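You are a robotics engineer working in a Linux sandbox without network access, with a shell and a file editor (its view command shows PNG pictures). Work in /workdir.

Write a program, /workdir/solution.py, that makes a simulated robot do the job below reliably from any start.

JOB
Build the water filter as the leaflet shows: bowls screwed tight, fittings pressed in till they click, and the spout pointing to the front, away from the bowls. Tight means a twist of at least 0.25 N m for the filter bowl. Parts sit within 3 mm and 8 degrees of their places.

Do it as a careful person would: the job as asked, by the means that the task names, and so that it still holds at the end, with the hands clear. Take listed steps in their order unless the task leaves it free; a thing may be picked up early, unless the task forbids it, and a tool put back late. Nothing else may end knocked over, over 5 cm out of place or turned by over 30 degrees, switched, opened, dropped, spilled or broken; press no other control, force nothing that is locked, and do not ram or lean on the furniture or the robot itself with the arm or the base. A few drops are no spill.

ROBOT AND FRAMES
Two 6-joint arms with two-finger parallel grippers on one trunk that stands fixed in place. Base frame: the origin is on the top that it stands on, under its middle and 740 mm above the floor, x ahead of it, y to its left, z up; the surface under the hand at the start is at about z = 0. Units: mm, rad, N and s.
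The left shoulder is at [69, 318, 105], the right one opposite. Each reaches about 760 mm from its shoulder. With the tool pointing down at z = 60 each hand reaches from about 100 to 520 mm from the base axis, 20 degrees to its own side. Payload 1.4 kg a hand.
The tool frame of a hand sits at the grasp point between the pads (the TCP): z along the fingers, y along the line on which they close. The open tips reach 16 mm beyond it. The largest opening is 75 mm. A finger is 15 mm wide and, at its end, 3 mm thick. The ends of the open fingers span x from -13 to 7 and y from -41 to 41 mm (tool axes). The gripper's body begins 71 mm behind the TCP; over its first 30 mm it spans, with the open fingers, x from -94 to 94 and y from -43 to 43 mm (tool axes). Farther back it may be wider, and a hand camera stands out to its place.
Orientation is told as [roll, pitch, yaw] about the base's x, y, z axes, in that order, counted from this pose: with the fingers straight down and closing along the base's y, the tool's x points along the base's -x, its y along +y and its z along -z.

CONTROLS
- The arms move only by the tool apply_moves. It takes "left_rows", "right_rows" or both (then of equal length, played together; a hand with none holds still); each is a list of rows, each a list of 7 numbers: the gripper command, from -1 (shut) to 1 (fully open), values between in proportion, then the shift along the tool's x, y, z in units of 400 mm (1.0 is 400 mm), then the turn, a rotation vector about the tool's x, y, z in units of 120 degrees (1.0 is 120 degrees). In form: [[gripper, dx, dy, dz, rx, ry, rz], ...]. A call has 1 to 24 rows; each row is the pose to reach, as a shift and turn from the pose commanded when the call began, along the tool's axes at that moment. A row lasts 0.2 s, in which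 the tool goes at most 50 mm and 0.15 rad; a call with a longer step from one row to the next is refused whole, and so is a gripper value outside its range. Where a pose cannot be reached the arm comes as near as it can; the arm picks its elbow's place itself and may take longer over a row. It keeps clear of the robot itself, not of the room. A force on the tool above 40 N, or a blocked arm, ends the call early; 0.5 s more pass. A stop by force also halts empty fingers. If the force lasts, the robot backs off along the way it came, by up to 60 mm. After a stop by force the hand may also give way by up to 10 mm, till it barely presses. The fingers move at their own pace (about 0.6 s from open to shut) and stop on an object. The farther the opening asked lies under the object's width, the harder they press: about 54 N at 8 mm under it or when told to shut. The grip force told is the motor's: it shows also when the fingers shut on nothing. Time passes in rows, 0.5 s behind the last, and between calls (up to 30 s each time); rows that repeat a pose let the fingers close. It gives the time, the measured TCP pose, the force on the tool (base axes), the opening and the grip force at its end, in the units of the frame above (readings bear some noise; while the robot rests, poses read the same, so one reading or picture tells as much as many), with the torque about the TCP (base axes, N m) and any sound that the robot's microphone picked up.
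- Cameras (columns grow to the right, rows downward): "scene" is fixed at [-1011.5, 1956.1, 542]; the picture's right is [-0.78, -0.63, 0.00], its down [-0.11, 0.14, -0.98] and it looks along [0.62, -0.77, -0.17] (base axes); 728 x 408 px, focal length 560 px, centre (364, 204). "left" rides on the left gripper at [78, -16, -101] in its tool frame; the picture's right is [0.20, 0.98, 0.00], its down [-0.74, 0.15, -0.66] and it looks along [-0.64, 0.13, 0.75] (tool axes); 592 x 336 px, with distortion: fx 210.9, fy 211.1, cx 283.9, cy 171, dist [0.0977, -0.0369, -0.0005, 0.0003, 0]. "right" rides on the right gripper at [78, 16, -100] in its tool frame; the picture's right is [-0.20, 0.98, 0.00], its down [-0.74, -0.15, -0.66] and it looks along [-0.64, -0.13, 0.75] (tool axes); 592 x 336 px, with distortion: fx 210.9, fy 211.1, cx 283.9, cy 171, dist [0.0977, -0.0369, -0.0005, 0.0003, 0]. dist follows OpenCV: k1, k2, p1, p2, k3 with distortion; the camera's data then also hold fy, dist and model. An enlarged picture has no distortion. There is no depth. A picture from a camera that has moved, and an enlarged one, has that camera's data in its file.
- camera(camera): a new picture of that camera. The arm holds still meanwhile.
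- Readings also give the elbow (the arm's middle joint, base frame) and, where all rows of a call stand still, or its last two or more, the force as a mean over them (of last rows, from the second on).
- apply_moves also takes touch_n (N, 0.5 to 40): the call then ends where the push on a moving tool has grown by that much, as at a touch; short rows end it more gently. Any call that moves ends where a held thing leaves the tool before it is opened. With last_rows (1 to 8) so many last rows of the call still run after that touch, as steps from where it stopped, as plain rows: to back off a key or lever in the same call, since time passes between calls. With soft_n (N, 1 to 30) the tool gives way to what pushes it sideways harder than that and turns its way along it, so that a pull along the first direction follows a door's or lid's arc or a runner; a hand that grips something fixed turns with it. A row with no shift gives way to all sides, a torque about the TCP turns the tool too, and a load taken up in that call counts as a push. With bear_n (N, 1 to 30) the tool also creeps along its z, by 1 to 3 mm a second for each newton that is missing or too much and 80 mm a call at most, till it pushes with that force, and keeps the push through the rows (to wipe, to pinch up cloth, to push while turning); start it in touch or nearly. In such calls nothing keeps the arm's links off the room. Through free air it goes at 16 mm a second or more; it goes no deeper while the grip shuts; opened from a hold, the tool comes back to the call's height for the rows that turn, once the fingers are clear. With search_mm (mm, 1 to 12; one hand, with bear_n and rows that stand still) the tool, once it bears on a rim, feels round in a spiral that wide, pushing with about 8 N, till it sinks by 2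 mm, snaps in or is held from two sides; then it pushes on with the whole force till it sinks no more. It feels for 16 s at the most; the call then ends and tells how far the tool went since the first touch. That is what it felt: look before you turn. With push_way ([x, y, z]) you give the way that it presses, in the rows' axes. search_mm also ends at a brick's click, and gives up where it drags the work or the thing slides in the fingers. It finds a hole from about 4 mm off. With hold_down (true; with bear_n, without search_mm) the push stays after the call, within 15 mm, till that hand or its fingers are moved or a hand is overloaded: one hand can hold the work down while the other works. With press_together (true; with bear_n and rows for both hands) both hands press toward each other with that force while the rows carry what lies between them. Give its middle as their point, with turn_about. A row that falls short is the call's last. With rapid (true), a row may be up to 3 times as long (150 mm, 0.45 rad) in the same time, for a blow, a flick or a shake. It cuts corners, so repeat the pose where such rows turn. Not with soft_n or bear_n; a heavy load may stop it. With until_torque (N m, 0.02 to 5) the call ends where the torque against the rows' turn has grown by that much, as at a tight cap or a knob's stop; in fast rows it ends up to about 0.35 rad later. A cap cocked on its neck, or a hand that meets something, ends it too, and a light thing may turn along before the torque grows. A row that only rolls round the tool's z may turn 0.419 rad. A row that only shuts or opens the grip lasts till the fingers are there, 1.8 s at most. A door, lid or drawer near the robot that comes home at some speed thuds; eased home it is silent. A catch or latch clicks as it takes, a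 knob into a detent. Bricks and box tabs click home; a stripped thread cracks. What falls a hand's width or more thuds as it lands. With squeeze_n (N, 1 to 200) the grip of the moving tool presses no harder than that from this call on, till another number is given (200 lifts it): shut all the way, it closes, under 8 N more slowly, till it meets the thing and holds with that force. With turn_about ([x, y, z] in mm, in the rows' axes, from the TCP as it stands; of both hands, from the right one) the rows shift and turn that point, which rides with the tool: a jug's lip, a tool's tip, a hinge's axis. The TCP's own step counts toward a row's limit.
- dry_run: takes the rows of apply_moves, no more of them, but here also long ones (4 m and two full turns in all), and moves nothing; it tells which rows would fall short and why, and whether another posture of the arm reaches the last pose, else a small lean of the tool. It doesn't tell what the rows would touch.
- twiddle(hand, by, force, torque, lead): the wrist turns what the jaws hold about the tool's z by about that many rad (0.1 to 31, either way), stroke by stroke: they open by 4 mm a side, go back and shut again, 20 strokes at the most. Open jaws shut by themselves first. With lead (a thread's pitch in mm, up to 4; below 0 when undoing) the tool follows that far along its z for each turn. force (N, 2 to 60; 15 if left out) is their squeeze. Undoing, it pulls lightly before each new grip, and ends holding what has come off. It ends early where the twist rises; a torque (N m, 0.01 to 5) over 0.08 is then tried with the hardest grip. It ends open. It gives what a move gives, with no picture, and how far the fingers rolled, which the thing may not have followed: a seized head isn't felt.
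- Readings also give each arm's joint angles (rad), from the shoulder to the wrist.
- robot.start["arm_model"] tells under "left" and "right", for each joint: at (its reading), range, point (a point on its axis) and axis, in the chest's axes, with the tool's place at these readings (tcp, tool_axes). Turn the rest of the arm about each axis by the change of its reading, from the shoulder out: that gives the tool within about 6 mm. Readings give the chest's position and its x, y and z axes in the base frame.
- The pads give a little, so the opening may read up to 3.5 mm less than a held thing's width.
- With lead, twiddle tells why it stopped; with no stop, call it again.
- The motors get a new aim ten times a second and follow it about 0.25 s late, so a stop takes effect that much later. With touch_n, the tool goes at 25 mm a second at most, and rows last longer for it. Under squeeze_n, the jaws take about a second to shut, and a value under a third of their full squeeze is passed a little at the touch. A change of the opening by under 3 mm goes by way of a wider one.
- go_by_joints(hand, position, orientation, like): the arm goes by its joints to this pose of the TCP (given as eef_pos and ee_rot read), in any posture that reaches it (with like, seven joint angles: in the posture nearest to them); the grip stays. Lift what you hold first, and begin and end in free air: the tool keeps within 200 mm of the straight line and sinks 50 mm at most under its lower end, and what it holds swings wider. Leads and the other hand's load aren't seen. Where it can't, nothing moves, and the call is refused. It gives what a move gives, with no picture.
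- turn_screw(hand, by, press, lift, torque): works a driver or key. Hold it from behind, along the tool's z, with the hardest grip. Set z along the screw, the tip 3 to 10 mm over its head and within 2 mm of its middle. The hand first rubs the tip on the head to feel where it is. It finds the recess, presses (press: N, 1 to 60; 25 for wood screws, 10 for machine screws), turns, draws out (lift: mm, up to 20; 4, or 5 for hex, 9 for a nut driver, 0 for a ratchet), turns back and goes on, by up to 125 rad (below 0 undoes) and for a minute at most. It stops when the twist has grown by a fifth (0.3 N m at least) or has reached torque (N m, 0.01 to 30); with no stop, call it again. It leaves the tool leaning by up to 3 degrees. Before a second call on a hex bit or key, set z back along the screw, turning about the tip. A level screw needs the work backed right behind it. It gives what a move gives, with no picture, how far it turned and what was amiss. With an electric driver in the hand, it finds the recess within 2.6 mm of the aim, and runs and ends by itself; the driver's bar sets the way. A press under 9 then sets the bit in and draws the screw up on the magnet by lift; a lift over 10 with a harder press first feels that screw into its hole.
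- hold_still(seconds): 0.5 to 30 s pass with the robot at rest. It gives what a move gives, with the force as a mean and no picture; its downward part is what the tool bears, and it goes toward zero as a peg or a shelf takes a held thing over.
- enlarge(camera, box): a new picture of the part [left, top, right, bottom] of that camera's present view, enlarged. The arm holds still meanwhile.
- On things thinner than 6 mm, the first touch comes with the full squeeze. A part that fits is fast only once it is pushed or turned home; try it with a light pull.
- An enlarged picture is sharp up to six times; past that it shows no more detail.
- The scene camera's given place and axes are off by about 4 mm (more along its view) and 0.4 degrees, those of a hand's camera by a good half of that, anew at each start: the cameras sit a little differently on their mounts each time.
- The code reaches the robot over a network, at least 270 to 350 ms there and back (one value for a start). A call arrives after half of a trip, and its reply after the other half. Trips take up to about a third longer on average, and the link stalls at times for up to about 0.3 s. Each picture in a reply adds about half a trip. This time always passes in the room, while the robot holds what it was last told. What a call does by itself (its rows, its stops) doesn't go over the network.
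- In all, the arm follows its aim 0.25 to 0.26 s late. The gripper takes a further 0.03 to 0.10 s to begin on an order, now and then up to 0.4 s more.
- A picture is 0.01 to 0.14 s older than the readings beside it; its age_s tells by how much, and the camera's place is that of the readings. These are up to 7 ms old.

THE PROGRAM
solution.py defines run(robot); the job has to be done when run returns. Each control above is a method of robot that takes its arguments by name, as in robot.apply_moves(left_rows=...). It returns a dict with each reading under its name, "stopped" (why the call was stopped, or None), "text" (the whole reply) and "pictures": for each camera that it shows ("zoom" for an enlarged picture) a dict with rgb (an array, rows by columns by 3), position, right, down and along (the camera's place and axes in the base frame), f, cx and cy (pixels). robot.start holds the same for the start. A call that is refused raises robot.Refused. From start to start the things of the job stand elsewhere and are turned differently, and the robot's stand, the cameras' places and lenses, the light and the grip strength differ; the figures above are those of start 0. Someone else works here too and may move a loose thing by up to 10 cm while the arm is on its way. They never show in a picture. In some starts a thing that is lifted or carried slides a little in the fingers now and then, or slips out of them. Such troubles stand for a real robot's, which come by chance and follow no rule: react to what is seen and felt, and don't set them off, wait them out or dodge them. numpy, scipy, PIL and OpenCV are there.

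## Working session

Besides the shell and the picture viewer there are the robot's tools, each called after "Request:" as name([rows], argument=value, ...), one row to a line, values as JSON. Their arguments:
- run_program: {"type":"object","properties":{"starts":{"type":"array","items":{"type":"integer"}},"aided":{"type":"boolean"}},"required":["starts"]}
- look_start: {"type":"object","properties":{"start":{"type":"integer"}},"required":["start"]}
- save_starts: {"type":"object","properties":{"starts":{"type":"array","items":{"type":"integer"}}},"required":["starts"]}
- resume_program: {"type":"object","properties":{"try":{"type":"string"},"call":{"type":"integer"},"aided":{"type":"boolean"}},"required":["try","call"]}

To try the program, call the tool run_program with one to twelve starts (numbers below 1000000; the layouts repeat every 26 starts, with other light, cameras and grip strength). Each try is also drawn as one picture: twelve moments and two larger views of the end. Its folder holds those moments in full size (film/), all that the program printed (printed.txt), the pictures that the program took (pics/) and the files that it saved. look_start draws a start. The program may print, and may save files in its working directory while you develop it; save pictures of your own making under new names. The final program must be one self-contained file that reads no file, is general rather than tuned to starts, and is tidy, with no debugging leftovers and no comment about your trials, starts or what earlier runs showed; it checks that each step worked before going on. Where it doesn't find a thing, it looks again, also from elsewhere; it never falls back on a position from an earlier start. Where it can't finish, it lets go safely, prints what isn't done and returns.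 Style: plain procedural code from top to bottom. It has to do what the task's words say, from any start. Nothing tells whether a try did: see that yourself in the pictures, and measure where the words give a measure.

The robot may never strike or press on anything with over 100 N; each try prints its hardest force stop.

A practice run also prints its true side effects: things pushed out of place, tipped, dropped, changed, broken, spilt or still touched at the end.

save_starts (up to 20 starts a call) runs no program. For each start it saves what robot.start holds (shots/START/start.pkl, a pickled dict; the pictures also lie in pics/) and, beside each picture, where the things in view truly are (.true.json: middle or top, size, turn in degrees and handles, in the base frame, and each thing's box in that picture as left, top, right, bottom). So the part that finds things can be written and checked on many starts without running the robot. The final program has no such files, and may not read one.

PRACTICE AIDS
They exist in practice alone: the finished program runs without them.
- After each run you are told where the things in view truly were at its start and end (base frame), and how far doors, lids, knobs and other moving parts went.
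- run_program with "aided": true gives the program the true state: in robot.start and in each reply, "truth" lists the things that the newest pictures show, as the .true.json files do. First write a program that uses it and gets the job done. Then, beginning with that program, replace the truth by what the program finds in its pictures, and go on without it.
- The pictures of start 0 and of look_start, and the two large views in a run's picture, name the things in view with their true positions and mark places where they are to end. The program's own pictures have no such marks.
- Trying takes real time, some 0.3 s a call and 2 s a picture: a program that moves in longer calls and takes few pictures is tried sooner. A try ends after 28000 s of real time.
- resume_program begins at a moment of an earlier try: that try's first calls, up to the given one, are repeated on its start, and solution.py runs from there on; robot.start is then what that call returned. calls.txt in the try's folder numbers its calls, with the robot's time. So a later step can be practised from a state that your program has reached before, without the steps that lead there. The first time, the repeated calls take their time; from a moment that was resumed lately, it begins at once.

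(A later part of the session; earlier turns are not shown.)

```bash
cd /workdir; cat > survey.py <<'E'
import pickle,json,glob,os,numpy as np,cv2
ss=sorted(int(x) for x in os.listdir('shots') if os.path.exists(f'shots/{x}/start.pkl'))
ims=[]
for s in ss:
    d=pickle.load(open(f'shots/{s}/start.pkl','rb'))
    p=d['pictures']['scene']
    print('==',s,'L',d['left_eef_pos'],'R',d['right_eef_pos'],'scene',p['position'],p['f'],p['rgb'].shape, list(d['pictures']))
    T={}
    for f in glob.glob(f'shots/{s}/pics/*.true.json'):
        for t in json.load(open(f))['things']:
            T[(t['name'],tuple(t['centre']))]=t
    for k in sorted(T):
        t=T[k]; print('    ',t['name'],t['centre'],t['size'],t['yaw'],t['tilt'], {a:b for a,b in t.items() if a not in('name','centre','size','yaw','tilt','box','foot_top_z')} or '')
E
python3 survey.py | head -420
```

```text
== 0 L [185.9, 627.6, 98.3] R [397.3, -295.1, 124.3] scene [-1011.5  1956.1   542. ] 560.5 (408, 728, 3) ['scene', 'right', 'left']
     blue knob [161.0, 324.0, 17.0] [26.0, 26.0, 33.0] 36.0 0 
     carbon cartridge [458.0, 553.0, 43.0] [36.0, 36.0, 85.0] -100.0 0 
     ceramic cartridge [127.0, 449.0, 43.0] [36.0, 36.0, 85.0] 128.0 0 
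     drip tray [411.0, -310.0, 11.0] [320.0, 200.0, 21.0] -90.0 0 
     filter base [454.0, 325.0, 36.0] [310.0, 120.0, 72.0] -87.0 0 
     filter bowl [311.0, 137.0, 54.0] [55.0, 55.0, 107.0] 87.0 0 
     filter bowl [423.0, 88.0, 54.0] [55.0, 55.0, 107.0] 90.0 0 
     filter bowl [543.0, 88.0, 54.0] [55.0, 55.0, 107.0] 116.0 0 
     hose nipple [172.0, 57.0, 23.0] [21.0, 21.0, 46.0] -89.0 0 
     long rail [267.0, -310.0, 7.0] [308.0, 18.0, 14.0] -90.0 0 
     red knob [69.0, 135.0, 17.0] [26.0, 26.0, 33.0] 93.0 0 
     ring board [246.0, 455.0, 12.0] [250.0, 68.0, 23.0] -90.0 0 
     seal ring [246.0, 369.0, 23.0] [55.0, 55.0, 5.0] 90.0 0 
     seal ring [246.0, 455.0, 23.0] [55.0, 55.0, 5.0] 90.0 0 
     seal ring [246.0, 541.0, 23.0] [55.0, 55.0, 5.0] 90.0 0 
     sediment cartridge [398.0, 526.0, 43.0] [36.0, 36.0, 85.0] -98.0 0 
== 1 L [396.8, 293.3, 111.9] R [398.6, -294.7, 120.5] scene [-286.6 -571.1  341.3] 560.5 (408, 728, 3) ['scene', 'right', 'left']
     blue knob [134.0, -100.0, 17.0] [26.0, 26.0, 33.0] 115.0 0 
     carbon cartridge [330.0, 285.0, 43.0] [36.0, 36.0, 85.0] -50.0 0 
     ceramic cartridge [558.0, 303.0, 43.0] [36.0, 36.0, 85.0] 84.0 0 
     corner post [410.0, -260.0, 50.0] [16.0, 16.0, 85.0] 90.0 0 
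     filter base [450.0, 97.0, 36.0] [310.0, 120.0, 72.0] -84.0 0 
     filter bowl [306.0, -191.0, 54.0] [55.0, 55.0, 107.0] 71.0 0 
     filter bowl [406.0, -180.0, 54.0] [55.0, 55.0, 107.0] 107.0 0 
     filter bowl [490.0, -134.0, 54.0] [55.0, 55.0, 107.0] 76.0 0 
     glass peg [454.0, -260.0, 60.0] [17.0, 17.0, 106.0] 90.0 0 
     hose nipple [184.0, -25.0, 23.0] [21.0, 21.0, 46.0] 154.0 0 
     red knob [309.0, 16.0, 17.0] [26.0, 26.0, 33.0] 68.0 0 
     seal ring [208.0, 310.0, 23.0] [55.0, 55.0, 5.0] 96.0 0 
     seal ring [218.0, 224.0, 23.0] [55.0, 55.0, 5.0] 96.0 0 
     seal ring [227.0, 139.0, 23.0] [55.0, 55.0, 5.0] 96.0 0 
     sediment cartridge [425.0, 373.0, 43.0] [36.0, 36.0, 85.0] 42.0 0 
     spout [238.0, -130.0, 73.0] [27.0, 72.0, 131.0] 0.0 0 
== 2 L [398.4, 293.4, 114.0] R [398.2, -293.7, 122.3] scene [-18.  817.1 375.6] 560.5 (408, 728, 3) ['scene', 'right', 'left']
     carbon cartridge [497.0, 323.0, 43.0] [36.0, 36.0, 85.0] -154.0 0 
     ceramic cartridge [299.0, 335.0, 43.0] [36.0, 36.0, 85.0] -64.0 0 
     corner post [322.0, -260.0, 50.0] [16.0, 16.0, 85.0] 90.0 0 
     corner post [366.0, -260.0, 50.0] [16.0, 16.0, 85.0] 90.0 0 
     corner post [410.0, -260.0, 50.0] [16.0, 16.0, 85.0] 90.0 0 
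     filter base [443.0, 110.0, 36.0] [310.0, 120.0, 72.0] 98.0 0 
     filter bowl [332.0, -155.0, 54.0] [55.0, 55.0, 107.0] 101.0 0 
     filter bowl [418.0, -105.0, 54.0] [55.0, 55.0, 107.0] 80.0 0 
     filter bowl [501.0, -165.0, 54.0] [55.0, 55.0, 107.0] 102.0 0 
     glass peg [454.0, -260.0, 60.0] [17.0, 17.0, 106.0] 90.0 0 
     hose nipple [311.0, 13.0, 23.0] [21.0, 21.0, 46.0] -78.0 0 
     red knob [136.0, -145.0, 17.0] [26.0, 26.0, 33.0] -171.0 0 
     seal ring [200.0, 137.0, 23.0] [55.0, 55.0, 5.0] 87.0 0 
     seal ring [205.0, 223.0, 23.0] [55.0, 55.0, 5.0] 87.0 0 
     seal ring [209.0, 309.0, 23.0] [55.0, 55.0, 5.0] 87.0 0 
     sediment cartridge [366.0, 309.0, 43.0] [36.0, 36.0, 85.0] 78.0 0 
== 3 L [396.7, 293.9, 115.3] R [388.3, -219.7, 123.1] scene [  20.  -713.3  415.9] 560.5 (408, 728, 3) ['scene', 'right', 'left']
     blue knob [125.0, 4.0, 17.0] [26.0, 26.0, 33.0] -149.0 0 
     carbon cartridge [438.0, 262.0, 43.0] [36.0, 36.0, 85.0] -13.0 0 
     ceramic cartridge [93.0, 122.0, 43.0] [36.0, 36.0, 85.0] -114.0 0 
     corner post [360.0, -260.0, 50.0] [16.0, 16.0, 85.0] 90.0 0 
     filter base [322.0, 99.0, 36.0] [310.0, 120.0, 72.0] -86.0 0 
     filter bowl [290.0, -128.0, 54.0] [55.0, 55.0, 107.0] -91.0 0 
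     filter bowl [365.0, -160.0, 54.0] [55.0, 55.0, 107.0] 74.0 0 
     filter bowl [441.0, -73.0, 54.0] [55.0, 55.0, 107.0] 95.0 0 
     glass peg [403.0, -260.0, 60.0] [17.0, 17.0, 106.0] 90.0 0 
     hose nipple [118.0, 51.0, 23.0] [21.0, 21.0, 46.0] 18.0 0 
     red knob [34.0, 160.0, 17.0] [26.0, 26.0, 33.0] 97.0 0 
     seal ring [186.0, 142.0, 23.0] [55.0, 55.0, 5.0] 89.0 0 
     seal ring [187.0, 228.0, 23.0] [55.0, 55.0, 5.0] 89.0 0 
     seal ring [188.0, 314.0, 23.0] [55.0, 55.0, 5.0] 89.0 0 
     sediment cartridge [269.0, 365.0, 43.0] [36.0, 36.0, 85.0] 176.0 0 
     spout [178.0, -142.0, 11.0] [27.0, 72.0, 131.0] 16.0 95 
== 4 L [398.7, 293.9, 109.9] R [388.3, -221.7, 128.3] scene [-187.4 1510.8  644.8] 560.5 (408, 728, 3) ['scene', 'right', 'left']
     carbon cartridge [328.0, 329.0, 43.0] [36.0, 36.0, 85.0] -29.0 0 
     ceramic cartridge [425.0, 306.0, 43.0] [36.0, 36.0, 85.0] -108.0 0 
     corner post [360.0, -260.0, 50.0] [16.0, 16.0, 85.0] 90.0 0 
     filter base [382.0, 57.0, 36.0] [310.0, 120.0, 72.0] 91.0 0 
     filter bowl [257.0, -192.0, 54.0] [55.0, 55.0, 107.0] 87.0 0 
     filter bowl [360.0, -169.0, 54.0] [55.0, 55.0, 107.0] 83.0 0 
     filter bowl [442.0, -162.0, 54.0] [55.0, 55.0, 107.0] 87.0 0 
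     glass peg [404.0, -260.0, 60.0] [17.0, 17.0, 106.0] 91.0 0 
     glass peg [448.0, -260.0, 60.0] [17.0, 17.0, 106.0] 90.0 0 
     hose nipple [135.0, 275.0, 23.0] [21.0, 21.0, 46.0] -27.0 0 
     red knob [267.0, -19.0, 17.0] [26.0, 26.0, 33.0] 117.0 0 
     seal ring [213.0, 298.0, 23.0] [55.0, 55.0, 5.0] 91.0 0 
     seal ring [215.0, 212.0, 23.0] [55.0, 55.0, 5.0] 91.0 0 
     seal ring [217.0, 126.0, 23.0] [55.0, 55.0, 5.0] 91.0 0 
     sediment cartridge [484.0, 317.0, 43.0] [36.0, 36.0, 85.0] -90.0 0 
     spout [180.0, -130.0, 73.0] [27.0, 72.0, 131.0] 12.0 0 
== 5 L [398.0, 293.4, 116.6] R [388.3, -219.9, 128.1] scene [-246.2 1502.3  702. ] 560.5 (408, 728, 3) ['scene', 'right', 'left']
     blue knob [272.0, 62.0, 17.0] [26.0, 26.0, 33.0] 71.0 0 
     carbon cartridge [517.0, 326.0, 43.0] [36.0, 36.0, 85.0] -72.0 0 
     ceramic cartridge [274.0, 324.0, 43.0] [36.0, 36.0, 85.0] 93.0 0 
     corner post [360.0, -260.0, 50.0] [16.0, 16.0, 85.0] 90.0 0 
     filter base [392.0, 90.0, 36.0] [310.0, 120.0, 72.0] -92.0 0 
     filter bowl [243.0, -181.0, 54.0] [55.0, 55.0, 107.0] 90.0 0 
     filter bowl [352.0, -159.0, 54.0] [55.0, 55.0, 107.0] -109.0 0 
     filter bowl [443.0, -180.0, 54.0] [55.0, 55.0, 107.0] 94.0 0 
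     glass peg [404.0, -259.0, 60.0] [17.0, 17.0, 106.0] 91.0 0 
     glass peg [448.0, -260.0, 60.0] [17.0, 17.0, 106.0] 90.0 0 
     hose nipple [286.0, 210.0, 23.0] [21.0, 21.0, 46.0] 69.0 0 
     red knob [78.0, 74.0, 17.0] [26.0, 26.0, 33.0] -26.0 0 
     seal ring [183.0, 168.0, 23.0] [55.0, 55.0, 5.0] 89.0 0 
     seal ring [185.0, 254.0, 23.0] [55.0, 55.0, 5.0] 89.0 0 
     sediment cartridge [423.0, 290.0, 43.0] [36.0, 36.0, 85.0] -43.0 0 
     spout [169.0, -184.0, 73.0] [27.0, 72.0, 131.0] -1.0 0 
== 6 L [187.2, 630.3, 112.0] R [396.5, -294.1, 125.0] scene [-218.1 -555.9  519.4] 560.5 (408, 728, 3) ['scene', 'right', 'left']
     blue knob [313.0, 203.0, 17.0] [26.0, 26.0, 33.0] -104.0 0 
     carbon cartridge [484.0, 474.0, 43.0] [36.0, 36.0, 85.0] -83.0 0 
     ceramic cartridge [374.0, 450.0, 43.0] [36.0, 36.0, 85.0] -112.0 0 
     drip tray [411.0, -410.0, 11.0] [320.0, 200.0, 21.0] -90.0 0 
     filter base [406.0, 220.0, 36.0] [310.0, 120.0, 72.0] -90.0 0 
     filter bowl [321.0, -35.0, 54.0] [55.0, 55.0, 107.0] 95.0 0 
     filter bowl [402.0, -14.0, 54.0] [55.0, 55.0, 107.0] 162.0 0 
     filter bowl [493.0, -2.0, 54.0] [55.0, 55.0, 107.0] 111.0 0 
     hose nipple [505.0, 312.0, 23.0] [21.0, 21.0, 46.0] 152.0 0 
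     red knob [506.0, 207.0, 17.0] [26.0, 26.0, 33.0] -141.0 0 
     seal ring [246.0, 269.0, 23.0] [55.0, 55.0, 5.0] 90.0 0 
     seal ring [246.0, 355.0, 23.0] [55.0, 55.0, 5.0] 90.0 0 
     seal ring [246.0, 441.0, 23.0] [55.0, 55.0, 5.0] 90.0 0 
     sediment cartridge [168.0, 425.0, 43.0] [36.0, 36.0, 85.0] 171.0 0 
     short rail [396.0, -213.0, 7.0] [188.0, 18.0, 14.0] 0.0 0 
     spout [232.0, 28.0, 73.0] [27.0, 72.0, 131.0] 0.0 0 
== 7 L [398.9, 292.6, 112.3] R [398.2, -293.8, 121.9] scene [-96.6 776.  415.3] 560.5 (408, 728, 3) ['scene', 'right', 'left']
     carbon cartridge [362.0, 319.0, 43.0] [36.0, 36.0, 85.0] -14.0 0 
     ceramic cartridge [480.0, 341.0, 43.0] [36.0, 36.0, 85.0] 108.0 0 
     corner post [410.0, -210.0, 50.0] [16.0, 16.0, 85.0] 90.0 0 
     filter base [397.0, 110.0, 36.0] [310.0, 120.0, 72.0] -91.0 0 
     filter bowl [326.0, -117.0, 54.0] [55.0, 55.0, 107.0] 67.0 0 
     filter bowl [414.0, -100.0, 54.0] [55.0, 55.0, 107.0] 91.0 0 
     filter bowl [505.0, -137.0, 54.0] [55.0, 55.0, 107.0] 97.0 0 
     hose nipple [498.0, -59.0, 23.0] [21.0, 21.0, 46.0] -16.0 0 
     red knob [164.0, -51.0, 17.0] [26.0, 26.0, 33.0] 124.0 0 
     seal ring [189.0, 319.0, 23.0] [55.0, 55.0, 5.0] 112.0 0 
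     seal ring [222.0, 239.0, 23.0] [55.0, 55.0, 5.0] 112.0 0 
     seal ring [254.0, 160.0, 23.0] [55.0, 55.0, 5.0] 112.0 0 
     sediment cartridge [505.0, 220.0, 43.0] [36.0, 36.0, 85.0] 80.0 0 
     short rail [396.0, -313.0, 7.0] [188.0, 18.0, 14.0] 0.0 0 
     short rail [396.0, -266.0, 7.0] [188.0, 18.0, 14.0] 0.0 0 
     spout [237.0, -84.0, 73.0] [27.0, 72.0, 131.0] -3.0 0 
== 8 L [396.8, 293.0, 114.9] R [388.2, -219.8, 122.9] scene [-513.3 1443.   506.6] 560.5 (408, 728, 3) ['scene', 'right', 'left']
     blue knob [75.0, 160.0, 17.0] [26.0, 26.0, 33.0] 38.0 0 
     carbon cartridge [449.0, 304.0, 43.0] [36.0, 36.0, 85.0] -16.0 0 
     ceramic cartridge [361.0, 299.0, 43.0] [36.0, 36.0, 85.0] -161.0 0 
     corner post [360.0, -260.0, 50.0] [16.0, 16.0, 85.0] 90.0 0 
     filter base [330.0, 101.0, 36.0] [310.0, 120.0, 72.0] -88.0 0 
     filter bowl [252.0, -153.0, 54.0] [55.0, 55.0, 107.0] 66.0 0 
     filter bowl [340.0, -176.0, 54.0] [55.0, 55.0, 107.0] 101.0 0 
     filter bowl [435.0, -129.0, 54.0] [55.0, 55.0, 107.0] 107.0 0 
     glass peg [403.0, -260.0, 60.0] [17.0, 17.0, 106.0] 90.0 0 
     glass peg [448.0, -260.0, 60.0] [17.0, 17.0, 106.0] 90.0 0 
     hose nipple [447.0, 18.0, 23.0] [21.0, 21.0, 46.0] 101.0 0 
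     red knob [73.0, 68.0, 17.0] [26.0, 26.0, 33.0] -89.0 0 
     seal ring [212.0, 203.0, 23.0] [55.0, 55.0, 5.0] 89.0 0 
     seal ring [214.0, 289.0, 23.0] [55.0, 55.0, 5.0] 89.0 0 
     sediment cartridge [436.0, 375.0, 43.0] [36.0, 36.0, 85.0] 91.0 0 
     spout [163.0, -120.0, 73.0] [27.0, 72.0, 131.0] -4.0 0 
== 9 L [397.5, 293.1, 107.5] R [397.4, -292.7, 120.5] scene [-349.4 1474.3  637.6] 560.5 (408, 728, 3) ['scene', 'right', 'left']
     blue knob [170.0, -51.0, 17.0] [26.0, 26.0, 33.0] 20.0 0 
     carbon cartridge [426.0, 303.0, 43.0] [36.0, 36.0, 85.0] 159.0 0 
     ceramic cartridge [324.0, 300.0, 43.0] [36.0, 36.0, 85.0] 168.0 0 
     corner post [366.0, -260.0, 50.0] [16.0, 16.0, 85.0] 90.0 0 
     corner post [410.0, -260.0, 50.0] [16.0, 16.0, 85.0] 90.0 0 
     filter base [369.0, 101.0, 36.0] [310.0, 120.0, 72.0] -93.0 0 
     filter bowl [292.0, -193.0, 54.0] [55.0, 55.0, 107.0] 91.0 0 
     filter bowl [370.0, -139.0, 54.0] [55.0, 55.0, 107.0] -90.0 0 
     filter bowl [457.0, -172.0, 54.0] [55.0, 55.0, 107.0] -22.0 0 
     glass peg [454.0, -260.0, 60.0] [17.0, 17.0, 106.0] 90.0 0 
     red knob [65.0, -112.0, 17.0] [26.0, 26.0, 33.0] -92.0 0 
     seal ring [219.0, 106.0, 23.0] [55.0, 55.0, 5.0] 88.0 0 
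     seal ring [222.0, 192.0, 23.0] [55.0, 55.0, 5.0] 88.0 0 
     seal ring [225.0, 278.0, 23.0] [55.0, 55.0, 5.0] 88.0 0 
     sediment cartridge [554.0, 342.0, 43.0] [36.0, 36.0, 85.0] 90.0 0 
     spout [229.0, -178.0, 11.0] [27.0, 72.0, 131.0] 69.0 95 
== 10 L [395.9, 293.6, 112.7] R [398.2, -293.5, 121.4] scene [-363.8  768.8  444.7] 560.5 (408, 728, 3) ['scene', 'right', 'left']
     blue knob [327.0, 541.0, 17.0] [26.0, 26.0, 33.0] -115.0 0 
     carbon cartridge [490.0, 542.0, 43.0] [36.0, 36.0, 85.0] 4.0 0 
     ceramic cartridge [300.0, 297.0, 43.0] [36.0, 36.0, 85.0] 2.0 0 
     drip tray [411.0, -310.0, 11.0] [320.0, 200.0, 21.0] -90.0 0 
     filter base [417.0, 320.0, 36.0] [310.0, 120.0, 72.0] -90.0 0 
     filter bowl [319.0, 93.0, 54.0] [55.0, 55.0, 107.0] -157.0 0 
     filter bowl [409.0, 93.0, 54.0] [55.0, 55.0, 107.0] -84.0 0 
     filter bowl [486.0, 102.0, 54.0] [55.0, 55.0, 107.0] 98.0 0 
     hose nipple [285.0, 201.0, 23.0] [21.0, 21.0, 46.0] 119.0 0 
     long rail [267.0, -310.0, 7.0] [308.0, 18.0, 14.0] -90.0 0 
     red knob [513.0, 182.0, 17.0] [26.0, 26.0, 33.0] -4.0 0 
     seal ring [248.0, 543.0, 23.0] [55.0, 55.0, 5.0] 90.0 0 
     seal ring [249.0, 371.0, 23.0] [55.0, 55.0, 5.0] 90.0 0 
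     seal ring [249.0, 457.0, 23.0] [55.0, 55.0, 5.0] 90.0 0 
     sediment cartridge [56.0, 445.0, 43.0] [36.0, 36.0, 85.0] 115.0 0 
     spout [202.0, 132.0, 73.0] [27.0, 72.0, 131.0] -6.0 0 
== 11 L [398.6, 292.4, 126.0] R [388.6, -221.3, 129.6] scene [-531.7 -814.5  545.1] 560.5 (408, 728, 3) ['scene', 'right', 'left']
     blue knob [182.0, 53.0, 17.0] [26.0, 26.0, 33.0] 110.0 0 
     carbon cartridge [486.0, 330.0, 43.0] [36.0, 36.0, 85.0] -121.0 0 
     ceramic cartridge [320.0, 284.0, 43.0] [36.0, 36.0, 85.0] 166.0 0 
     corner post [316.0, -260.0, 50.0] [16.0, 16.0, 85.0] 90.0 0 
     corner post [360.0, -260.0, 50.0] [16.0, 16.0, 85.0] 90.0 0 
     filter base [358.0, 68.0, 36.0] [310.0, 120.0, 72.0] -90.0 0 
     filter bowl [324.0, -192.0, 54.0] [55.0, 55.0, 107.0] 102.0 0 
     filter bowl [424.0, -172.0, 54.0] [55.0, 55.0, 107.0] -161.0 0 
     glass peg [404.0, -260.0, 60.0] [17.0, 17.0, 106.0] 90.0 0 
     glass peg [448.0, -260.0, 60.0] [17.0, 17.0, 106.0] 90.0 0 
     hose nipple [259.0, -2.0, 23.0] [21.0, 21.0, 46.0] 138.0 0 
     red knob [87.0, -6.0, 17.0] [26.0, 26.0, 33.0] -97.0 0 
     seal ring [153.0, 128.0, 23.0] [55.0, 55.0, 5.0] 90.0 0 
     seal ring [153.0, 214.0, 23.0] [55.0, 55.0, 5.0] 90.0 0 
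     sediment cartridge [400.0, 288.0, 43.0] [36.0, 36.0, 85.0] 68.0 0 
     spout [168.0, -165.0, 73.0] [27.0, 72.0, 131.0] 3.0 0 
== 12 L [396.8, 293.5, 119.9] R [398.7, -294.1, 121.3] scene [-11.  889.6 332.6] 560.5 (408, 728, 3) ['scene', 'right', 'left']
     blue knob [158.0, 249.0, 17.0] [26.0, 26.0, 33.0] 38.0 0 
     carbon cartridge [409.0, 379.0, 43.0] [36.0, 36.0, 85.0] -4.0 0 
     ceramic cartridge [344.0, 396.0, 43.0] [36.0, 36.0, 85.0] 171.0 0 
     corner post [410.0, -210.0, 50.0] [16.0, 16.0, 85.0] 90.0 0 
     filter base [397.0, 166.0, 36.0] [310.0, 120.0, 72.0] -98.0 0 
     filter bowl [321.0, -128.0, 54.0] [55.0, 55.0, 107.0] 118.0 0 
     filter bowl [405.0, -114.0, 54.0] [55.0, 55.0, 107.0] 80.0 0 
     filter bowl [494.0, -121.0, 54.0] [55.0, 55.0, 107.0] -173.0 0 
     hose nipple [256.0, -144.0, 23.0] [21.0, 21.0, 46.0] -97.0 0 
     red knob [155.0, 195.0, 17.0] [26.0, 26.0, 33.0] 169.0 0 
     seal ring [247.0, 164.0, 23.0] [55.0, 55.0, 5.0] 90.0 0 
     seal ring [247.0, 250.0, 23.0] [55.0, 55.0, 5.0] 90.0 0 
     seal ring [247.0, 336.0, 23.0] [55.0, 55.0, 5.0] 90.0 0 
     sediment cartridge [554.0, 393.0, 43.0] [36.0, 36.0, 85.0] -53.0 0 
     short rail [396.0, -313.0, 7.0] [188.0, 18.0, 14.0] 0.0 0 
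     short rail [396.0, -266.0, 7.0] [188.0, 18.0, 14.0] 0.0 0 
== 13 L [397.6, 292.9, 112.7] R [398.6, -293.0, 121.1] scene [-355.6 1033.1  642.1] 560.5 (408, 728, 3) ['scene', 'right', 'left']
     blue knob [300.0, 96.0, 17.0] [26.0, 26.0, 33.0] 51.0 0 
     carbon cartridge [436.0, 356.0, 43.0] [36.0, 36.0, 85.0] -107.0 0 
     ceramic cartridge [106.0, 147.0, 43.0] [36.0, 36.0, 85.0] 56.0 0 
     corner post [410.0, -210.0, 50.0] [16.0, 16.0, 85.0] 90.0 0 
     filter base [414.0, 105.0, 36.0] [310.0, 120.0, 72.0] -91.0 0 
     filter bowl [326.0, -131.0, 54.0] [55.0, 55.0, 107.0] 81.0 0 
     filter bowl [408.0, -105.0, 54.0] [55.0, 55.0, 107.0] 90.0 0 
     filter bowl [493.0, -105.0, 54.0] [55.0, 55.0, 107.0] -13.0 0 
     hose nipple [120.0, 52.0, 23.0] [21.0, 21.0, 46.0] -174.0 0 
     red knob [510.0, 127.0, 17.0] [26.0, 26.0, 33.0] -88.0 0 
     seal ring [236.0, 345.0, 23.0] [55.0, 55.0, 5.0] 96.0 0 
     seal ring [245.0, 260.0, 23.0] [55.0, 55.0, 5.0] 96.0 0 
     seal ring [254.0, 174.0, 23.0] [55.0, 55.0, 5.0] 96.0 0 
     sediment cartridge [505.0, 299.0, 43.0] [36.0, 36.0, 85.0] -69.0 0 
     short rail [396.0, -313.0, 7.0] [188.0, 18.0, 14.0] 0.0 0 
     spout [229.0, -84.0, 73.0] [27.0, 72.0, 131.0] 0.0 0 
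== 14 L [398.5, 293.9, 111.9] R [398.4, -293.7, 120.7] scene [-455.6 1099.2  525.3] 560.5 (408, 728, 3) ['scene', 'right', 'left']
     blue knob [159.0, 96.0, 17.0] [26.0, 26.0, 33.0] 40.0 180 
     carbon cartridge [423.0, 408.0, 43.0] [36.0, 36.0, 85.0] -132.0 0 
     ceramic cartridge [552.0, 486.0, 43.0] [36.0, 36.0, 85.0] 56.0 0 
     drip tray [411.0, -410.0, 11.0] [320.0, 200.0, 21.0] -90.0 0 
     filter base [452.0, 207.0, 36.0] [310.0, 120.0, 72.0] -94.0 0 
     filter bowl [334.0, -36.0, 54.0] [55.0, 55.0, 107.0] 91.0 0 
     filter bowl [408.0, -28.0, 54.0] [55.0, 55.0, 107.0] 97.0 0 
     filter bowl [490.0, -22.0, 54.0] [55.0, 55.0, 107.0] 79.0 0 
     hose nipple [302.0, 110.0, 23.0] [21.0, 21.0, 46.0] 123.0 0 
     red knob [158.0, 433.0, 17.0] [26.0, 26.0, 33.0] 118.0 0 
     seal ring [240.0, 448.0, 23.0] [55.0, 55.0, 5.0] 92.0 0 
     seal ring [243.0, 362.0, 23.0] [55.0, 55.0, 5.0] 92.0 0 
     seal ring [245.0, 276.0, 23.0] [55.0, 55.0, 5.0] 92.0 0 
     sediment cartridge [349.0, 489.0, 43.0] [36.0, 36.0, 85.0] -133.0 0 
     short rail [396.0, -213.0, 7.0] [188.0, 18.0, 14.0] 0.0 0 
     spout [240.0, 33.0, 73.0] [27.0, 72.0, 131.0] -3.0 0 
== 15 L [396.8, 294.3, 117.8] R [388.2, -220.0, 125.0] scene [-29.9 -71.7 984.1] 517.6 (408, 728, 3) ['scene', 'right', 'left']
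     blue knob [264.0, -18.0, 17.0] [26.0, 26.0, 33.0] -133.0 0 
     carbon cartridge [429.0, 330.0, 43.0] [36.0, 36.0, 85.0] 49.0 0 
     ceramic cartridge [285.0, 268.0, 43.0] [36.0, 36.0, 85.0] -169.0 0 
     corner post [360.0, -260.0, 50.0] [16.0, 16.0, 85.0] 90.0 0 
     filter base [369.0, 74.0, 36.0] [310.0, 120.0, 72.0] -93.0 0 
     filter bowl [278.0, -128.0, 54.0] [55.0, 55.0, 107.0] 94.0 0 
     filter bowl [369.0, -195.0, 54.0] [55.0, 55.0, 107.0] 84.0 0 
     filter bowl [448.0, -187.0, 54.0] [55.0, 55.0, 107.0] 94.0 0 
     glass peg [403.0, -261.0, 60.0] [17.0, 17.0, 106.0] 93.0 0 
     hose nipple [95.0, -162.0, 23.0] [21.0, 21.0, 46.0] -57.0 0 
     red knob [115.0, 34.0, 17.0] [26.0, 26.0, 33.0] -2.0 0 
     seal ring [198.0, 128.0, 23.0] [55.0, 55.0, 5.0] 88.0 0 
     seal ring [200.0, 214.0, 23.0] [55.0, 55.0, 5.0] 88.0 0 
     seal ring [202.0, 300.0, 23.0] [55.0, 55.0, 5.0] 88.0 0 
     sediment cartridge [394.0, 268.0, 43.0] [36.0, 36.0, 85.0] -173.0 0 
     spout [199.0, -154.0, 73.0] [27.0, 72.0, 131.0] 3.0 0 
== 16 L [397.5, 292.9, 112.1] R [398.1, -293.3, 121.2] scene [-354.3 1111.1  402.6] 560.5 (408, 728, 3) ['scene', 'right', 'left']
     carbon cartridge [516.0, 372.0, 43.0] [36.0, 36.0, 85.0] 97.0 0 
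     ceramic cartridge [309.0, 284.0, 43.0] [36.0, 36.0, 85.0] 42.0 0 
     corner post [410.0, -210.0, 50.0] [16.0, 16.0, 85.0] 90.0 0 
     filter base [430.0, 102.0, 36.0] [310.0, 120.0, 72.0] -98.0 0 
     filter bowl [328.0, -125.0, 54.0] [55.0, 55.0, 107.0] 87.0 0 
     filter bowl [408.0, -105.0, 54.0] [55.0, 55.0, 107.0] 90.0 0 
     filter bowl [495.0, -105.0, 54.0] [55.0, 55.0, 107.0] 90.0 0 
     glass peg [454.0, -210.0, 60.0] [17.0, 17.0, 106.0] 90.0 0 
     hose nipple [448.0, -159.0, 23.0] [21.0, 21.0, 46.0] -98.0 0 
     red knob [307.0, 110.0, 17.0] [26.0, 26.0, 33.0] 14.0 0 
     seal ring [188.0, 315.0, 23.0] [55.0, 55.0, 5.0] 97.0 0 
     seal ring [199.0, 230.0, 23.0] [55.0, 55.0, 5.0] 97.0 0 
     seal ring [210.0, 145.0, 23.0] [55.0, 55.0, 5.0] 97.0 0 
     sediment cartridge [317.0, 385.0, 43.0] [36.0, 36.0, 85.0] -148.0 0 
     short rail [396.0, -313.0, 7.0] [188.0, 18.0, 14.0] 0.0 0 
     spout [208.0, -136.0, 73.0] [27.0, 72.0, 131.0] -13.0 0 
== 17 L [398.0, 293.1, 114.3] R [398.7, -294.1, 121.4] scene [ 125.6  -51.8 1017.5] 556.1 (408, 728, 3) ['scene', 'right', 'left']
     blue knob [93.0, 81.0, 17.0] [26.0, 26.0, 33.0] -100.0 0 
     carbon cartridge [402.0, 270.0, 43.0] [36.0, 36.0, 85.0] -97.0 0 
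     ceramic cartridge [440.0, 369.0, 43.0] [36.0, 36.0, 85.0] -58.0 0 
     corner post [410.0, -260.0, 50.0] [16.0, 16.0, 85.0] 90.0 0 
     filter base [423.0, 68.0, 36.0] [310.0, 120.0, 72.0] -76.0 0 
     filter bowl [326.0, -172.0, 54.0] [55.0, 55.0, 107.0] -137.0 0 
     filter bowl [413.0, -183.0, 54.0] [55.0, 55.0, 107.0] 7.0 0 
     filter bowl [493.0, -171.0, 54.0] [55.0, 55.0, 107.0] 90.0 0 
     glass peg [454.0, -260.0, 60.0] [17.0, 17.0, 106.0] 90.0 0 
     hose nipple [140.0, -94.0, 23.0] [21.0, 21.0, 46.0] -170.0 0 
     red knob [278.0, 8.0, 17.0] [26.0, 26.0, 33.0] -10.0 0 
     seal ring [202.0, 296.0, 23.0] [55.0, 55.0, 5.0] 109.0 0 
     seal ring [230.0, 215.0, 23.0] [55.0, 55.0, 5.0] 109.0 0 
     seal ring [258.0, 133.0, 23.0] [55.0, 55.0, 5.0] 109.0 0 
     sediment cartridge [497.0, 285.0, 43.0] [36.0, 36.0, 85.0] 87.0 0 
     spout [232.0, -152.0, 73.0] [27.0, 72.0, 131.0] -1.0 0 
== 18 L [397.5, 293.0, 115.1] R [388.2, -220.4, 122.6] scene [-346.3 -435.2  470.5] 552.1 (408, 728, 3) ['scene', 'right', 'left']
     blue knob [76.0, 156.0, 17.0] [26.0, 26.0, 33.0] -76.0 0 
     carbon cartridge [297.0, 370.0, 43.0] [36.0, 36.0, 85.0] -14.0 0 
     ceramic cartridge [324.0, 280.0, 43.0] [36.0, 36.0, 85.0] -60.0 0 
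     corner post [360.0, -260.0, 50.0] [16.0, 16.0, 85.0] 90.0 0 
     filter base [331.0, 78.0, 36.0] [310.0, 120.0, 72.0] -85.0 0 
     filter bowl [274.0, -152.0, 54.0] [55.0, 55.0, 107.0] 73.0 0 
     filter bowl [356.0, -165.0, 54.0] [55.0, 55.0, 107.0] -103.0 0 
     filter bowl [438.0, -136.0, 54.0] [55.0, 55.0, 107.0] 78.0 0 
     glass peg [403.0, -260.0, 60.0] [17.0, 17.0, 106.0] 90.0 0 
     hose nipple [97.0, -2.0, 23.0] [21.0, 21.0, 46.0] -86.0 0 
     red knob [155.0, -197.0, 17.0] [26.0, 26.0, 33.0] 68.0 0 
     seal ring [194.0, 119.0, 23.0] [55.0, 55.0, 5.0] 88.0 0 
     seal ring [197.0, 205.0, 23.0] [55.0, 55.0, 5.0] 88.0 0 
     seal ring [200.0, 291.0, 23.0] [55.0, 55.0, 5.0] 88.0 0 
     sediment cartridge [391.0, 297.0, 43.0] [36.0, 36.0, 85.0] -27.0 0 
     spout [182.0, -123.0, 73.0] [27.0, 72.0, 131.0] -1.0 0 
== 20 L [398.3, 292.9, 121.3] R [388.7, -221.0, 129.2] scene [-380.2 -461.5  516.2] 560.5 (408, 728, 3) ['scene', 'right', 'left']
     blue knob [246.0, 33.0, 17.0] [26.0, 26.0, 33.0] 134.0 0 
     carbon cartridge [303.0, 336.0, 43.0] [36.0, 36.0, 85.0] 141.0 0 
     ceramic cartridge [120.0, 34.0, 43.0] [36.0, 36.0, 85.0] -176.0 0 
     corner post [360.0, -260.0, 50.0] [16.0, 16.0, 85.0] 90.0 0 
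     filter base [361.0, 50.0, 36.0] [310.0, 120.0, 72.0] -98.0 0 
     filter bowl [264.0, -195.0, 54.0] [55.0, 55.0, 107.0] 86.0 0 
     filter bowl [363.0, -187.0, 54.0] [55.0, 55.0, 107.0] 96.0 0 
     filter bowl [436.0, -158.0, 54.0] [55.0, 55.0, 107.0] 89.0 0 
     glass peg [404.0, -260.0, 60.0] [17.0, 17.0, 106.0] 93.0 0 
     hose nipple [129.0, -104.0, 23.0] [21.0, 21.0, 46.0] -132.0 0 
     red knob [83.0, -65.0, 17.0] [26.0, 26.0, 33.0] -170.0 0 
     seal ring [195.0, 124.0, 23.0] [55.0, 55.0, 5.0] 87.0 0 
     seal ring [199.0, 209.0, 23.0] [55.0, 55.0, 5.0] 87.0 0 
     seal ring [204.0, 295.0, 23.0] [55.0, 55.0, 5.0] 87.0 0 
     sediment cartridge [397.0, 289.0, 43.0] [36.0, 36.0, 85.0] -80.0 0 
     spout [188.0, -130.0, 73.0] [27.0, 72.0, 131.0] 0.0 0 
== 21 L [399.3, 293.9, 128.0] R [397.3, -292.9, 151.6] scene [  30.6   62.  1009.8] 438.4 (408, 728, 3) ['scene', 'right', 'left']
     blue knob [454.0, 135.0, 17.0] [26.0, 26.0, 33.0] -2.0 0 
     carbon cartridge [454.0, 303.0, 43.0] [36.0, 36.0, 85.0] -158.0 0 
     ceramic cartridge [391.0, 286.0, 43.0] [36.0, 36.0, 85.0] -41.0 0 
     filter base [327.0, 60.0, 36.0] [310.0, 120.0, 72.0] -85.0 0 
     filter bowl [264.0, -152.0, 54.0] [55.0, 55.0, 107.0] 74.0 0 
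     filter bowl [359.0, -175.0, 54.0] [55.0, 55.0, 107.0] 82.0 0 
     filter bowl [447.0, -165.0, 54.0] [55.0, 55.0, 107.0] 86.0 0 
     glass peg [404.0, -260.0, 60.0] [17.0, 17.0, 106.0] 90.0 0 
     glass peg [448.0, -260.0, 60.0] [17.0, 17.0, 106.0] 90.0 0 
     hose nipple [110.0, -123.0, 23.0] [21.0, 21.0, 46.0] -112.0 0 
     red knob [100.0, 87.0, 17.0] [26.0, 26.0, 33.0] 35.0 0 
     seal ring [198.0, 278.0, 23.0] [55.0, 55.0, 5.0] 91.0 0 
     seal ring [199.0, 192.0, 23.0] [55.0, 55.0, 5.0] 91.0 0 
     seal ring [200.0, 106.0, 23.0] [55.0, 55.0, 5.0] 91.0 0 
     sediment cartridge [82.0, 168.0, 43.0] [36.0, 36.0, 85.0] 130.0 0 
     spout [178.0, -152.0, 73.0] [27.0, 72.0, 131.0] 1.0 0 
== 22 L [397.1, 292.7, 113.3] R [399.5, -294.1, 121.3] scene [ 48.6 831.8 449.6] 560.5 (408, 728, 3) ['scene', 'right', 'left']
     blue knob [308.0, 43.0, 17.0] [26.0, 26.0, 33.0] -48.0 0 
     carbon cartridge [526.0, 334.0, 43.0] [36.0, 36.0, 85.0] 148.0 0 
     ceramic cartridge [305.0, 300.0, 43.0] [36.0, 36.0, 85.0] -111.0 0 
     corner post [366.0, -260.0, 50.0] [16.0, 16.0, 85.0] 90.0 0 
     corner post [410.0, -260.0, 50.0] [16.0, 16.0, 85.0] 90.0 0 
     filter base [423.0, 143.0, 36.0] [310.0, 120.0, 72.0] 90.0 0 
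     filter bowl [329.0, -152.0, 54.0] [55.0, 55.0, 107.0] 87.0 0 
     filter bowl [369.0, -74.0, 54.0] [55.0, 55.0, 107.0] 90.0 0 
     filter bowl [470.0, -114.0, 54.0] [55.0, 55.0, 107.0] 117.0 0 
     glass peg [454.0, -260.0, 60.0] [17.0, 17.0, 106.0] 90.0 0 
     hose nipple [298.0, 154.0, 23.0] [21.0, 21.0, 46.0] 154.0 0 
     seal ring [228.0, 122.0, 23.0] [55.0, 55.0, 5.0] 89.0 0 
     seal ring [230.0, 208.0, 23.0] [55.0, 55.0, 5.0] 89.0 0 
     seal ring [231.0, 294.0, 23.0] [55.0, 55.0, 5.0] 89.0 0 
     sediment cartridge [390.0, 345.0, 43.0] [36.0, 36.0, 85.0] -30.0 0 
     spout [249.0, -127.0, 73.0] [27.0, 72.0, 131.0] 4.0 0 
== 23 L [397.7, 293.4, 106.8] R [398.7, -294.8, 121.5] scene [  -7.7 -103.2  980.8] 560.5 (408, 728, 3) ['scene', 'right', 'left']
     blue knob [122.0, 55.0, 17.0] [26.0, 26.0, 33.0] 7.0 0 
     carbon cartridge [501.0, 223.0, 43.0] [36.0, 36.0, 85.0] -21.0 0 
     ceramic cartridge [338.0, 360.0, 43.0] [36.0, 36.0, 85.0] -75.0 0 
     corner post [410.0, -210.0, 50.0] [16.0, 16.0, 85.0] 90.0 0 
     filter base [386.0, 139.0, 36.0] [310.0, 120.0, 72.0] -85.0 0 
     filter bowl [331.0, -118.0, 54.0] [55.0, 55.0, 107.0] 107.0 0 
     filter bowl [415.0, -80.0, 54.0] [55.0, 55.0, 107.0] 80.0 0 
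     filter bowl [525.0, -144.0, 54.0] [55.0, 55.0, 107.0] 98.0 0 
     hose nipple [146.0, 166.0, 23.0] [21.0, 21.0, 46.0] -176.0 0 
     red knob [205.0, -124.0, 17.0] [26.0, 26.0, 33.0] -100.0 0 
     seal ring [228.0, 350.0, 23.0] [55.0, 55.0, 5.0] 99.0 0 
     seal ring [241.0, 265.0, 23.0] [55.0, 55.0, 5.0] 99.0 0 
     seal ring [254.0, 180.0, 23.0] [55.0, 55.0, 5.0] 99.0 0 
     sediment cartridge [479.0, 360.0, 43.0] [36.0, 36.0, 85.0] -165.0 0 
     short rail [396.0, -313.0, 7.0] [188.0, 18.0, 14.0] 0.0 0 
     spout [257.0, -66.0, 73.0] [27.0, 72.0, 131.0] 10.0 0 
== 24 L [397.0, 294.0, 112.5] R [397.8, -293.9, 121.2] scene [-492.5  827.4  477.3] 560.5 (408, 728, 3) ['scene', 'right', 'left']
     blue knob [185.0, 48.0, 17.0] [26.0, 26.0, 33.0] 11.0 0 
     carbon cartridge [552.0, 586.0, 43.0] [36.0, 36.0, 85.0] -150.0 0 
     ceramic cartridge [95.0, 472.0, 43.0] [36.0, 36.0, 85.0] 175.0 0 
     drip tray [411.0, -310.0, 11.0] [320.0, 200.0, 21.0] -90.0 0 
     filter base [399.0, 337.0, 36.0] [310.0, 120.0, 72.0] 90.0 0 
     filter bowl [284.0, 162.0, 54.0] [55.0, 55.0, 107.0] 158.0 0 
     filter bowl [338.0, 65.0, 54.0] [55.0, 55.0, 107.0] 112.0 0 
     filter bowl [462.0, 115.0, 54.0] [55.0, 55.0, 107.0] 103.0 0 
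     hose nipple [293.0, 273.0, 23.0] [21.0, 21.0, 46.0] -7.0 0 
     long rail [267.0, -310.0, 7.0] [308.0, 18.0, 14.0] -90.0 0 
     red knob [127.0, 168.0, 17.0] [26.0, 26.0, 33.0] -11.0 0 
     seal ring [251.0, 388.0, 23.0] [55.0, 55.0, 5.0] 84.0 0 
     seal ring [259.0, 474.0, 23.0] [55.0, 55.0, 5.0] 84.0 0 
     seal ring [267.0, 559.0, 23.0] [55.0, 55.0, 5.0] 84.0 0 
     sediment cartridge [452.0, 542.0, 43.0] [36.0, 36.0, 85.0] 163.0 0 
     spout [203.0, 131.0, 73.0] [27.0, 72.0, 131.0] -1.0 0 
== 25 L [187.6, 630.7, 112.1] R [398.2, -293.4, 122.1] scene [-242.3 -555.4  463.1] 560.5 (408, 728, 3) ['scene', 'right', 'left']
     blue knob [145.0, 303.0, 17.0] [26.0, 26.0, 33.0] 171.0 0 
     carbon cartridge [341.0, 550.0, 43.0] [36.0, 36.0, 85.0] -113.0 0 
     ceramic cartridge [483.0, 539.0, 43.0] [36.0, 36.0, 85.0] 30.0 0 
     drip tray [411.0, -310.0, 11.0] [320.0, 200.0, 21.0] -90.0 0 
     filter base [357.0, 317.0, 36.0] [310.0, 120.0, 72.0] -90.0 0 
     filter bowl [321.0, 95.0, 54.0] [55.0, 55.0, 107.0] 90.0 0 
     filter bowl [416.0, 108.0, 54.0] [55.0, 55.0, 107.0] 85.0 0 
     filter bowl [540.0, 75.0, 54.0] [55.0, 55.0, 107.0] 73.0 0 
     hose nipple [123.0, 416.0, 23.0] [21.0, 21.0, 46.0] -56.0 0 
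     long rail [267.0, -310.0, 7.0] [308.0, 18.0, 14.0] -90.0 0 
     red knob [380.0, 37.0, 17.0] [26.0, 26.0, 33.0] -77.0 0 
```

```bash
cd /workdir; cat > montage.py <<'E'
import sys,cv2,numpy as np
def montage(files,out,cols=2,scale=1.0,labels=None):
    ims=[cv2.imread(f) if isinstance(f,str) else f for f in files]
    h=max(i.shape[0] for i in ims); w=max(i.shape[1] for i in ims)
    rows=(len(ims)+cols-1)//cols
    M=np.zeros((rows*h,cols*w,3),np.uint8)
    for k,i in enumerate(ims):
        i=i.copy()
        lab=labels[k] if labels else (files[k][-28:] if isinstance(files[k],str) else str(k))
        cv2.putText(i,lab,(3,14),0,0.45,(0,0,0),3);cv2.putText(i,lab,(3,14),0,0.45,(0,255,255),1)
        M[k//cols*h:k//cols*h+i.shape[0],k%cols*w:k%cols*w+i.shape[1]]=i
    if scale!=1: M=cv2.resize(M,None,fx=scale,fy=scale,interpolation=cv2.INTER_AREA if scale<1 else cv2.INTER_CUBIC)
    cv2.imwrite(out,M)
if __name__=='__main__':
    montage(sys.argv[4:],sys.argv[1],int(sys.argv[2]),float(sys.argv[3]))
E
mkdir -p tmp; python3 montage.py tmp/m.png 2 1 shots/{2,3,15,17,21,23}/pics/000_scene.png
```

```text
(no output)
```

View /workdir/tmp/m.png

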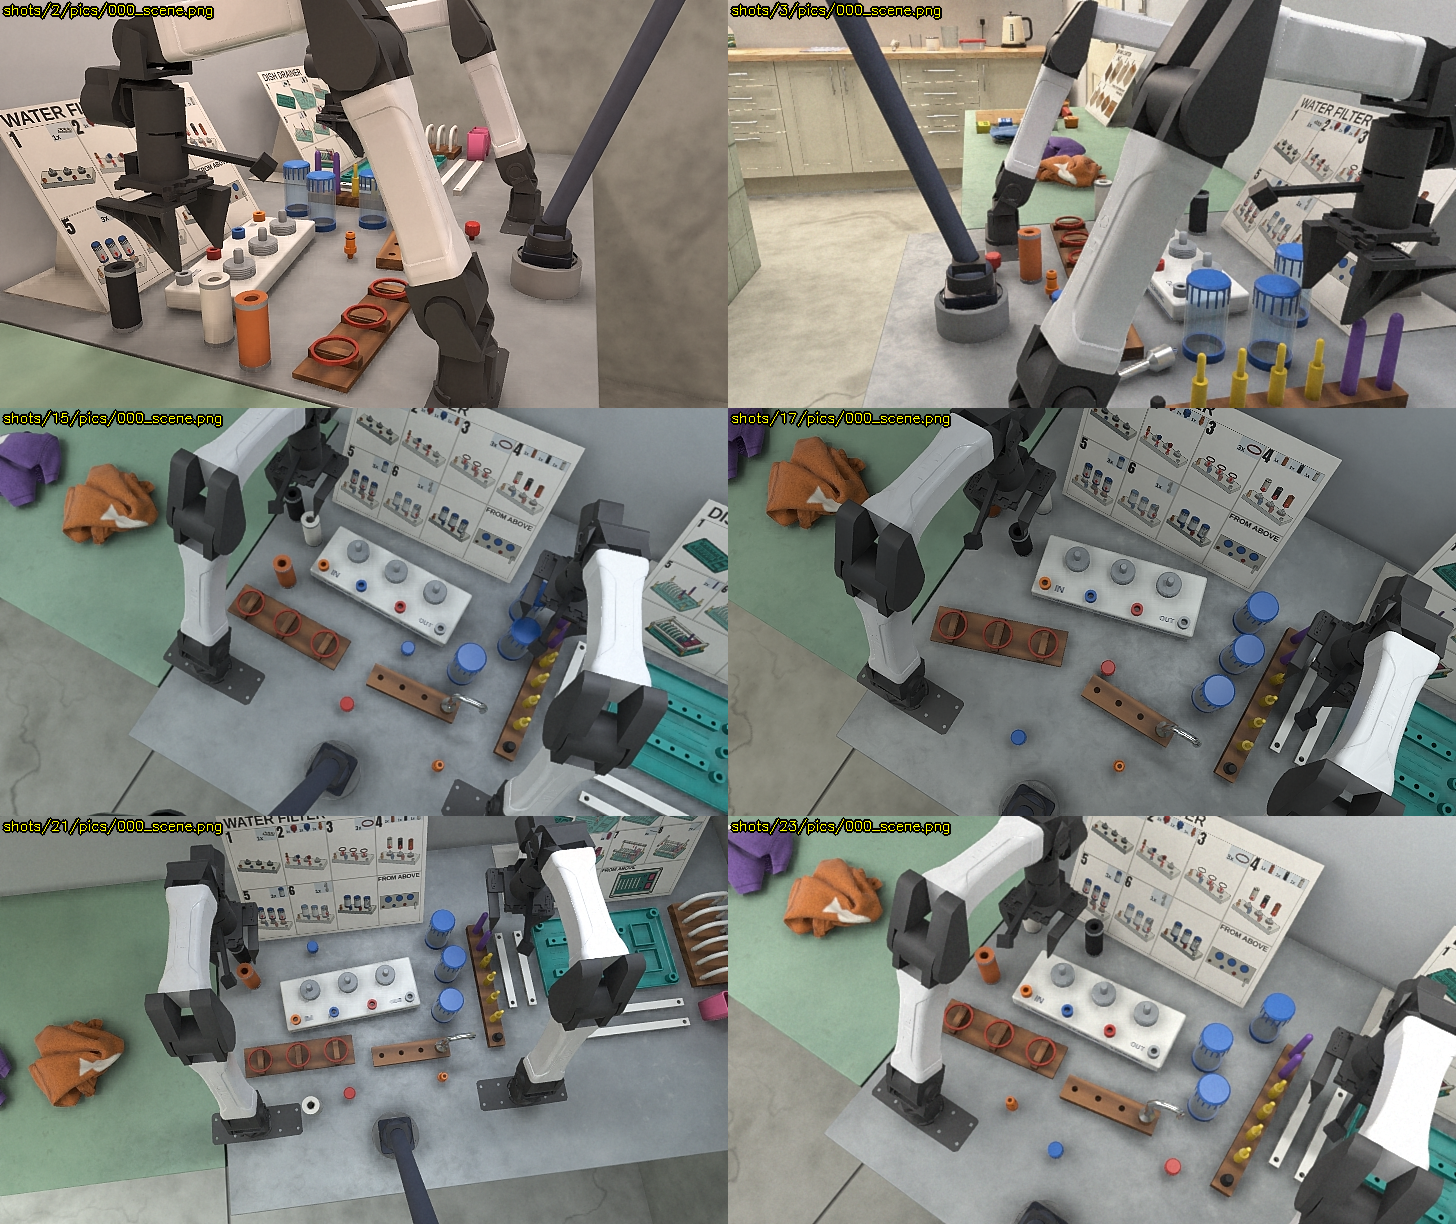

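```bash
cd /workdir; cat > solution.py <<'E'
import numpy as np
def proj(p,P):
    d=np.array(P,float)-p['position']
    return p['cx']+p['f']*d@p['right']/(d@p['along']), p['cy']+p['f']*d@p['down']/(d@p['along'])
def run(robot):
    for b in ([365,0,485,68],[455,20,575,88],[350,60,470,128],[430,80,550,148],[270,120,390,188],[370,180,490,248],[200,170,340,250],[350,260,470,328],[430,180,600,330]):
        r=robot.enlarge(camera='scene',box=b)
        z=r['pictures']['zoom']
        print(r['text'],{k:(v.shape if k=='rgb' else v) for k,v in z.items()})
E
```

```text
(no output)
```

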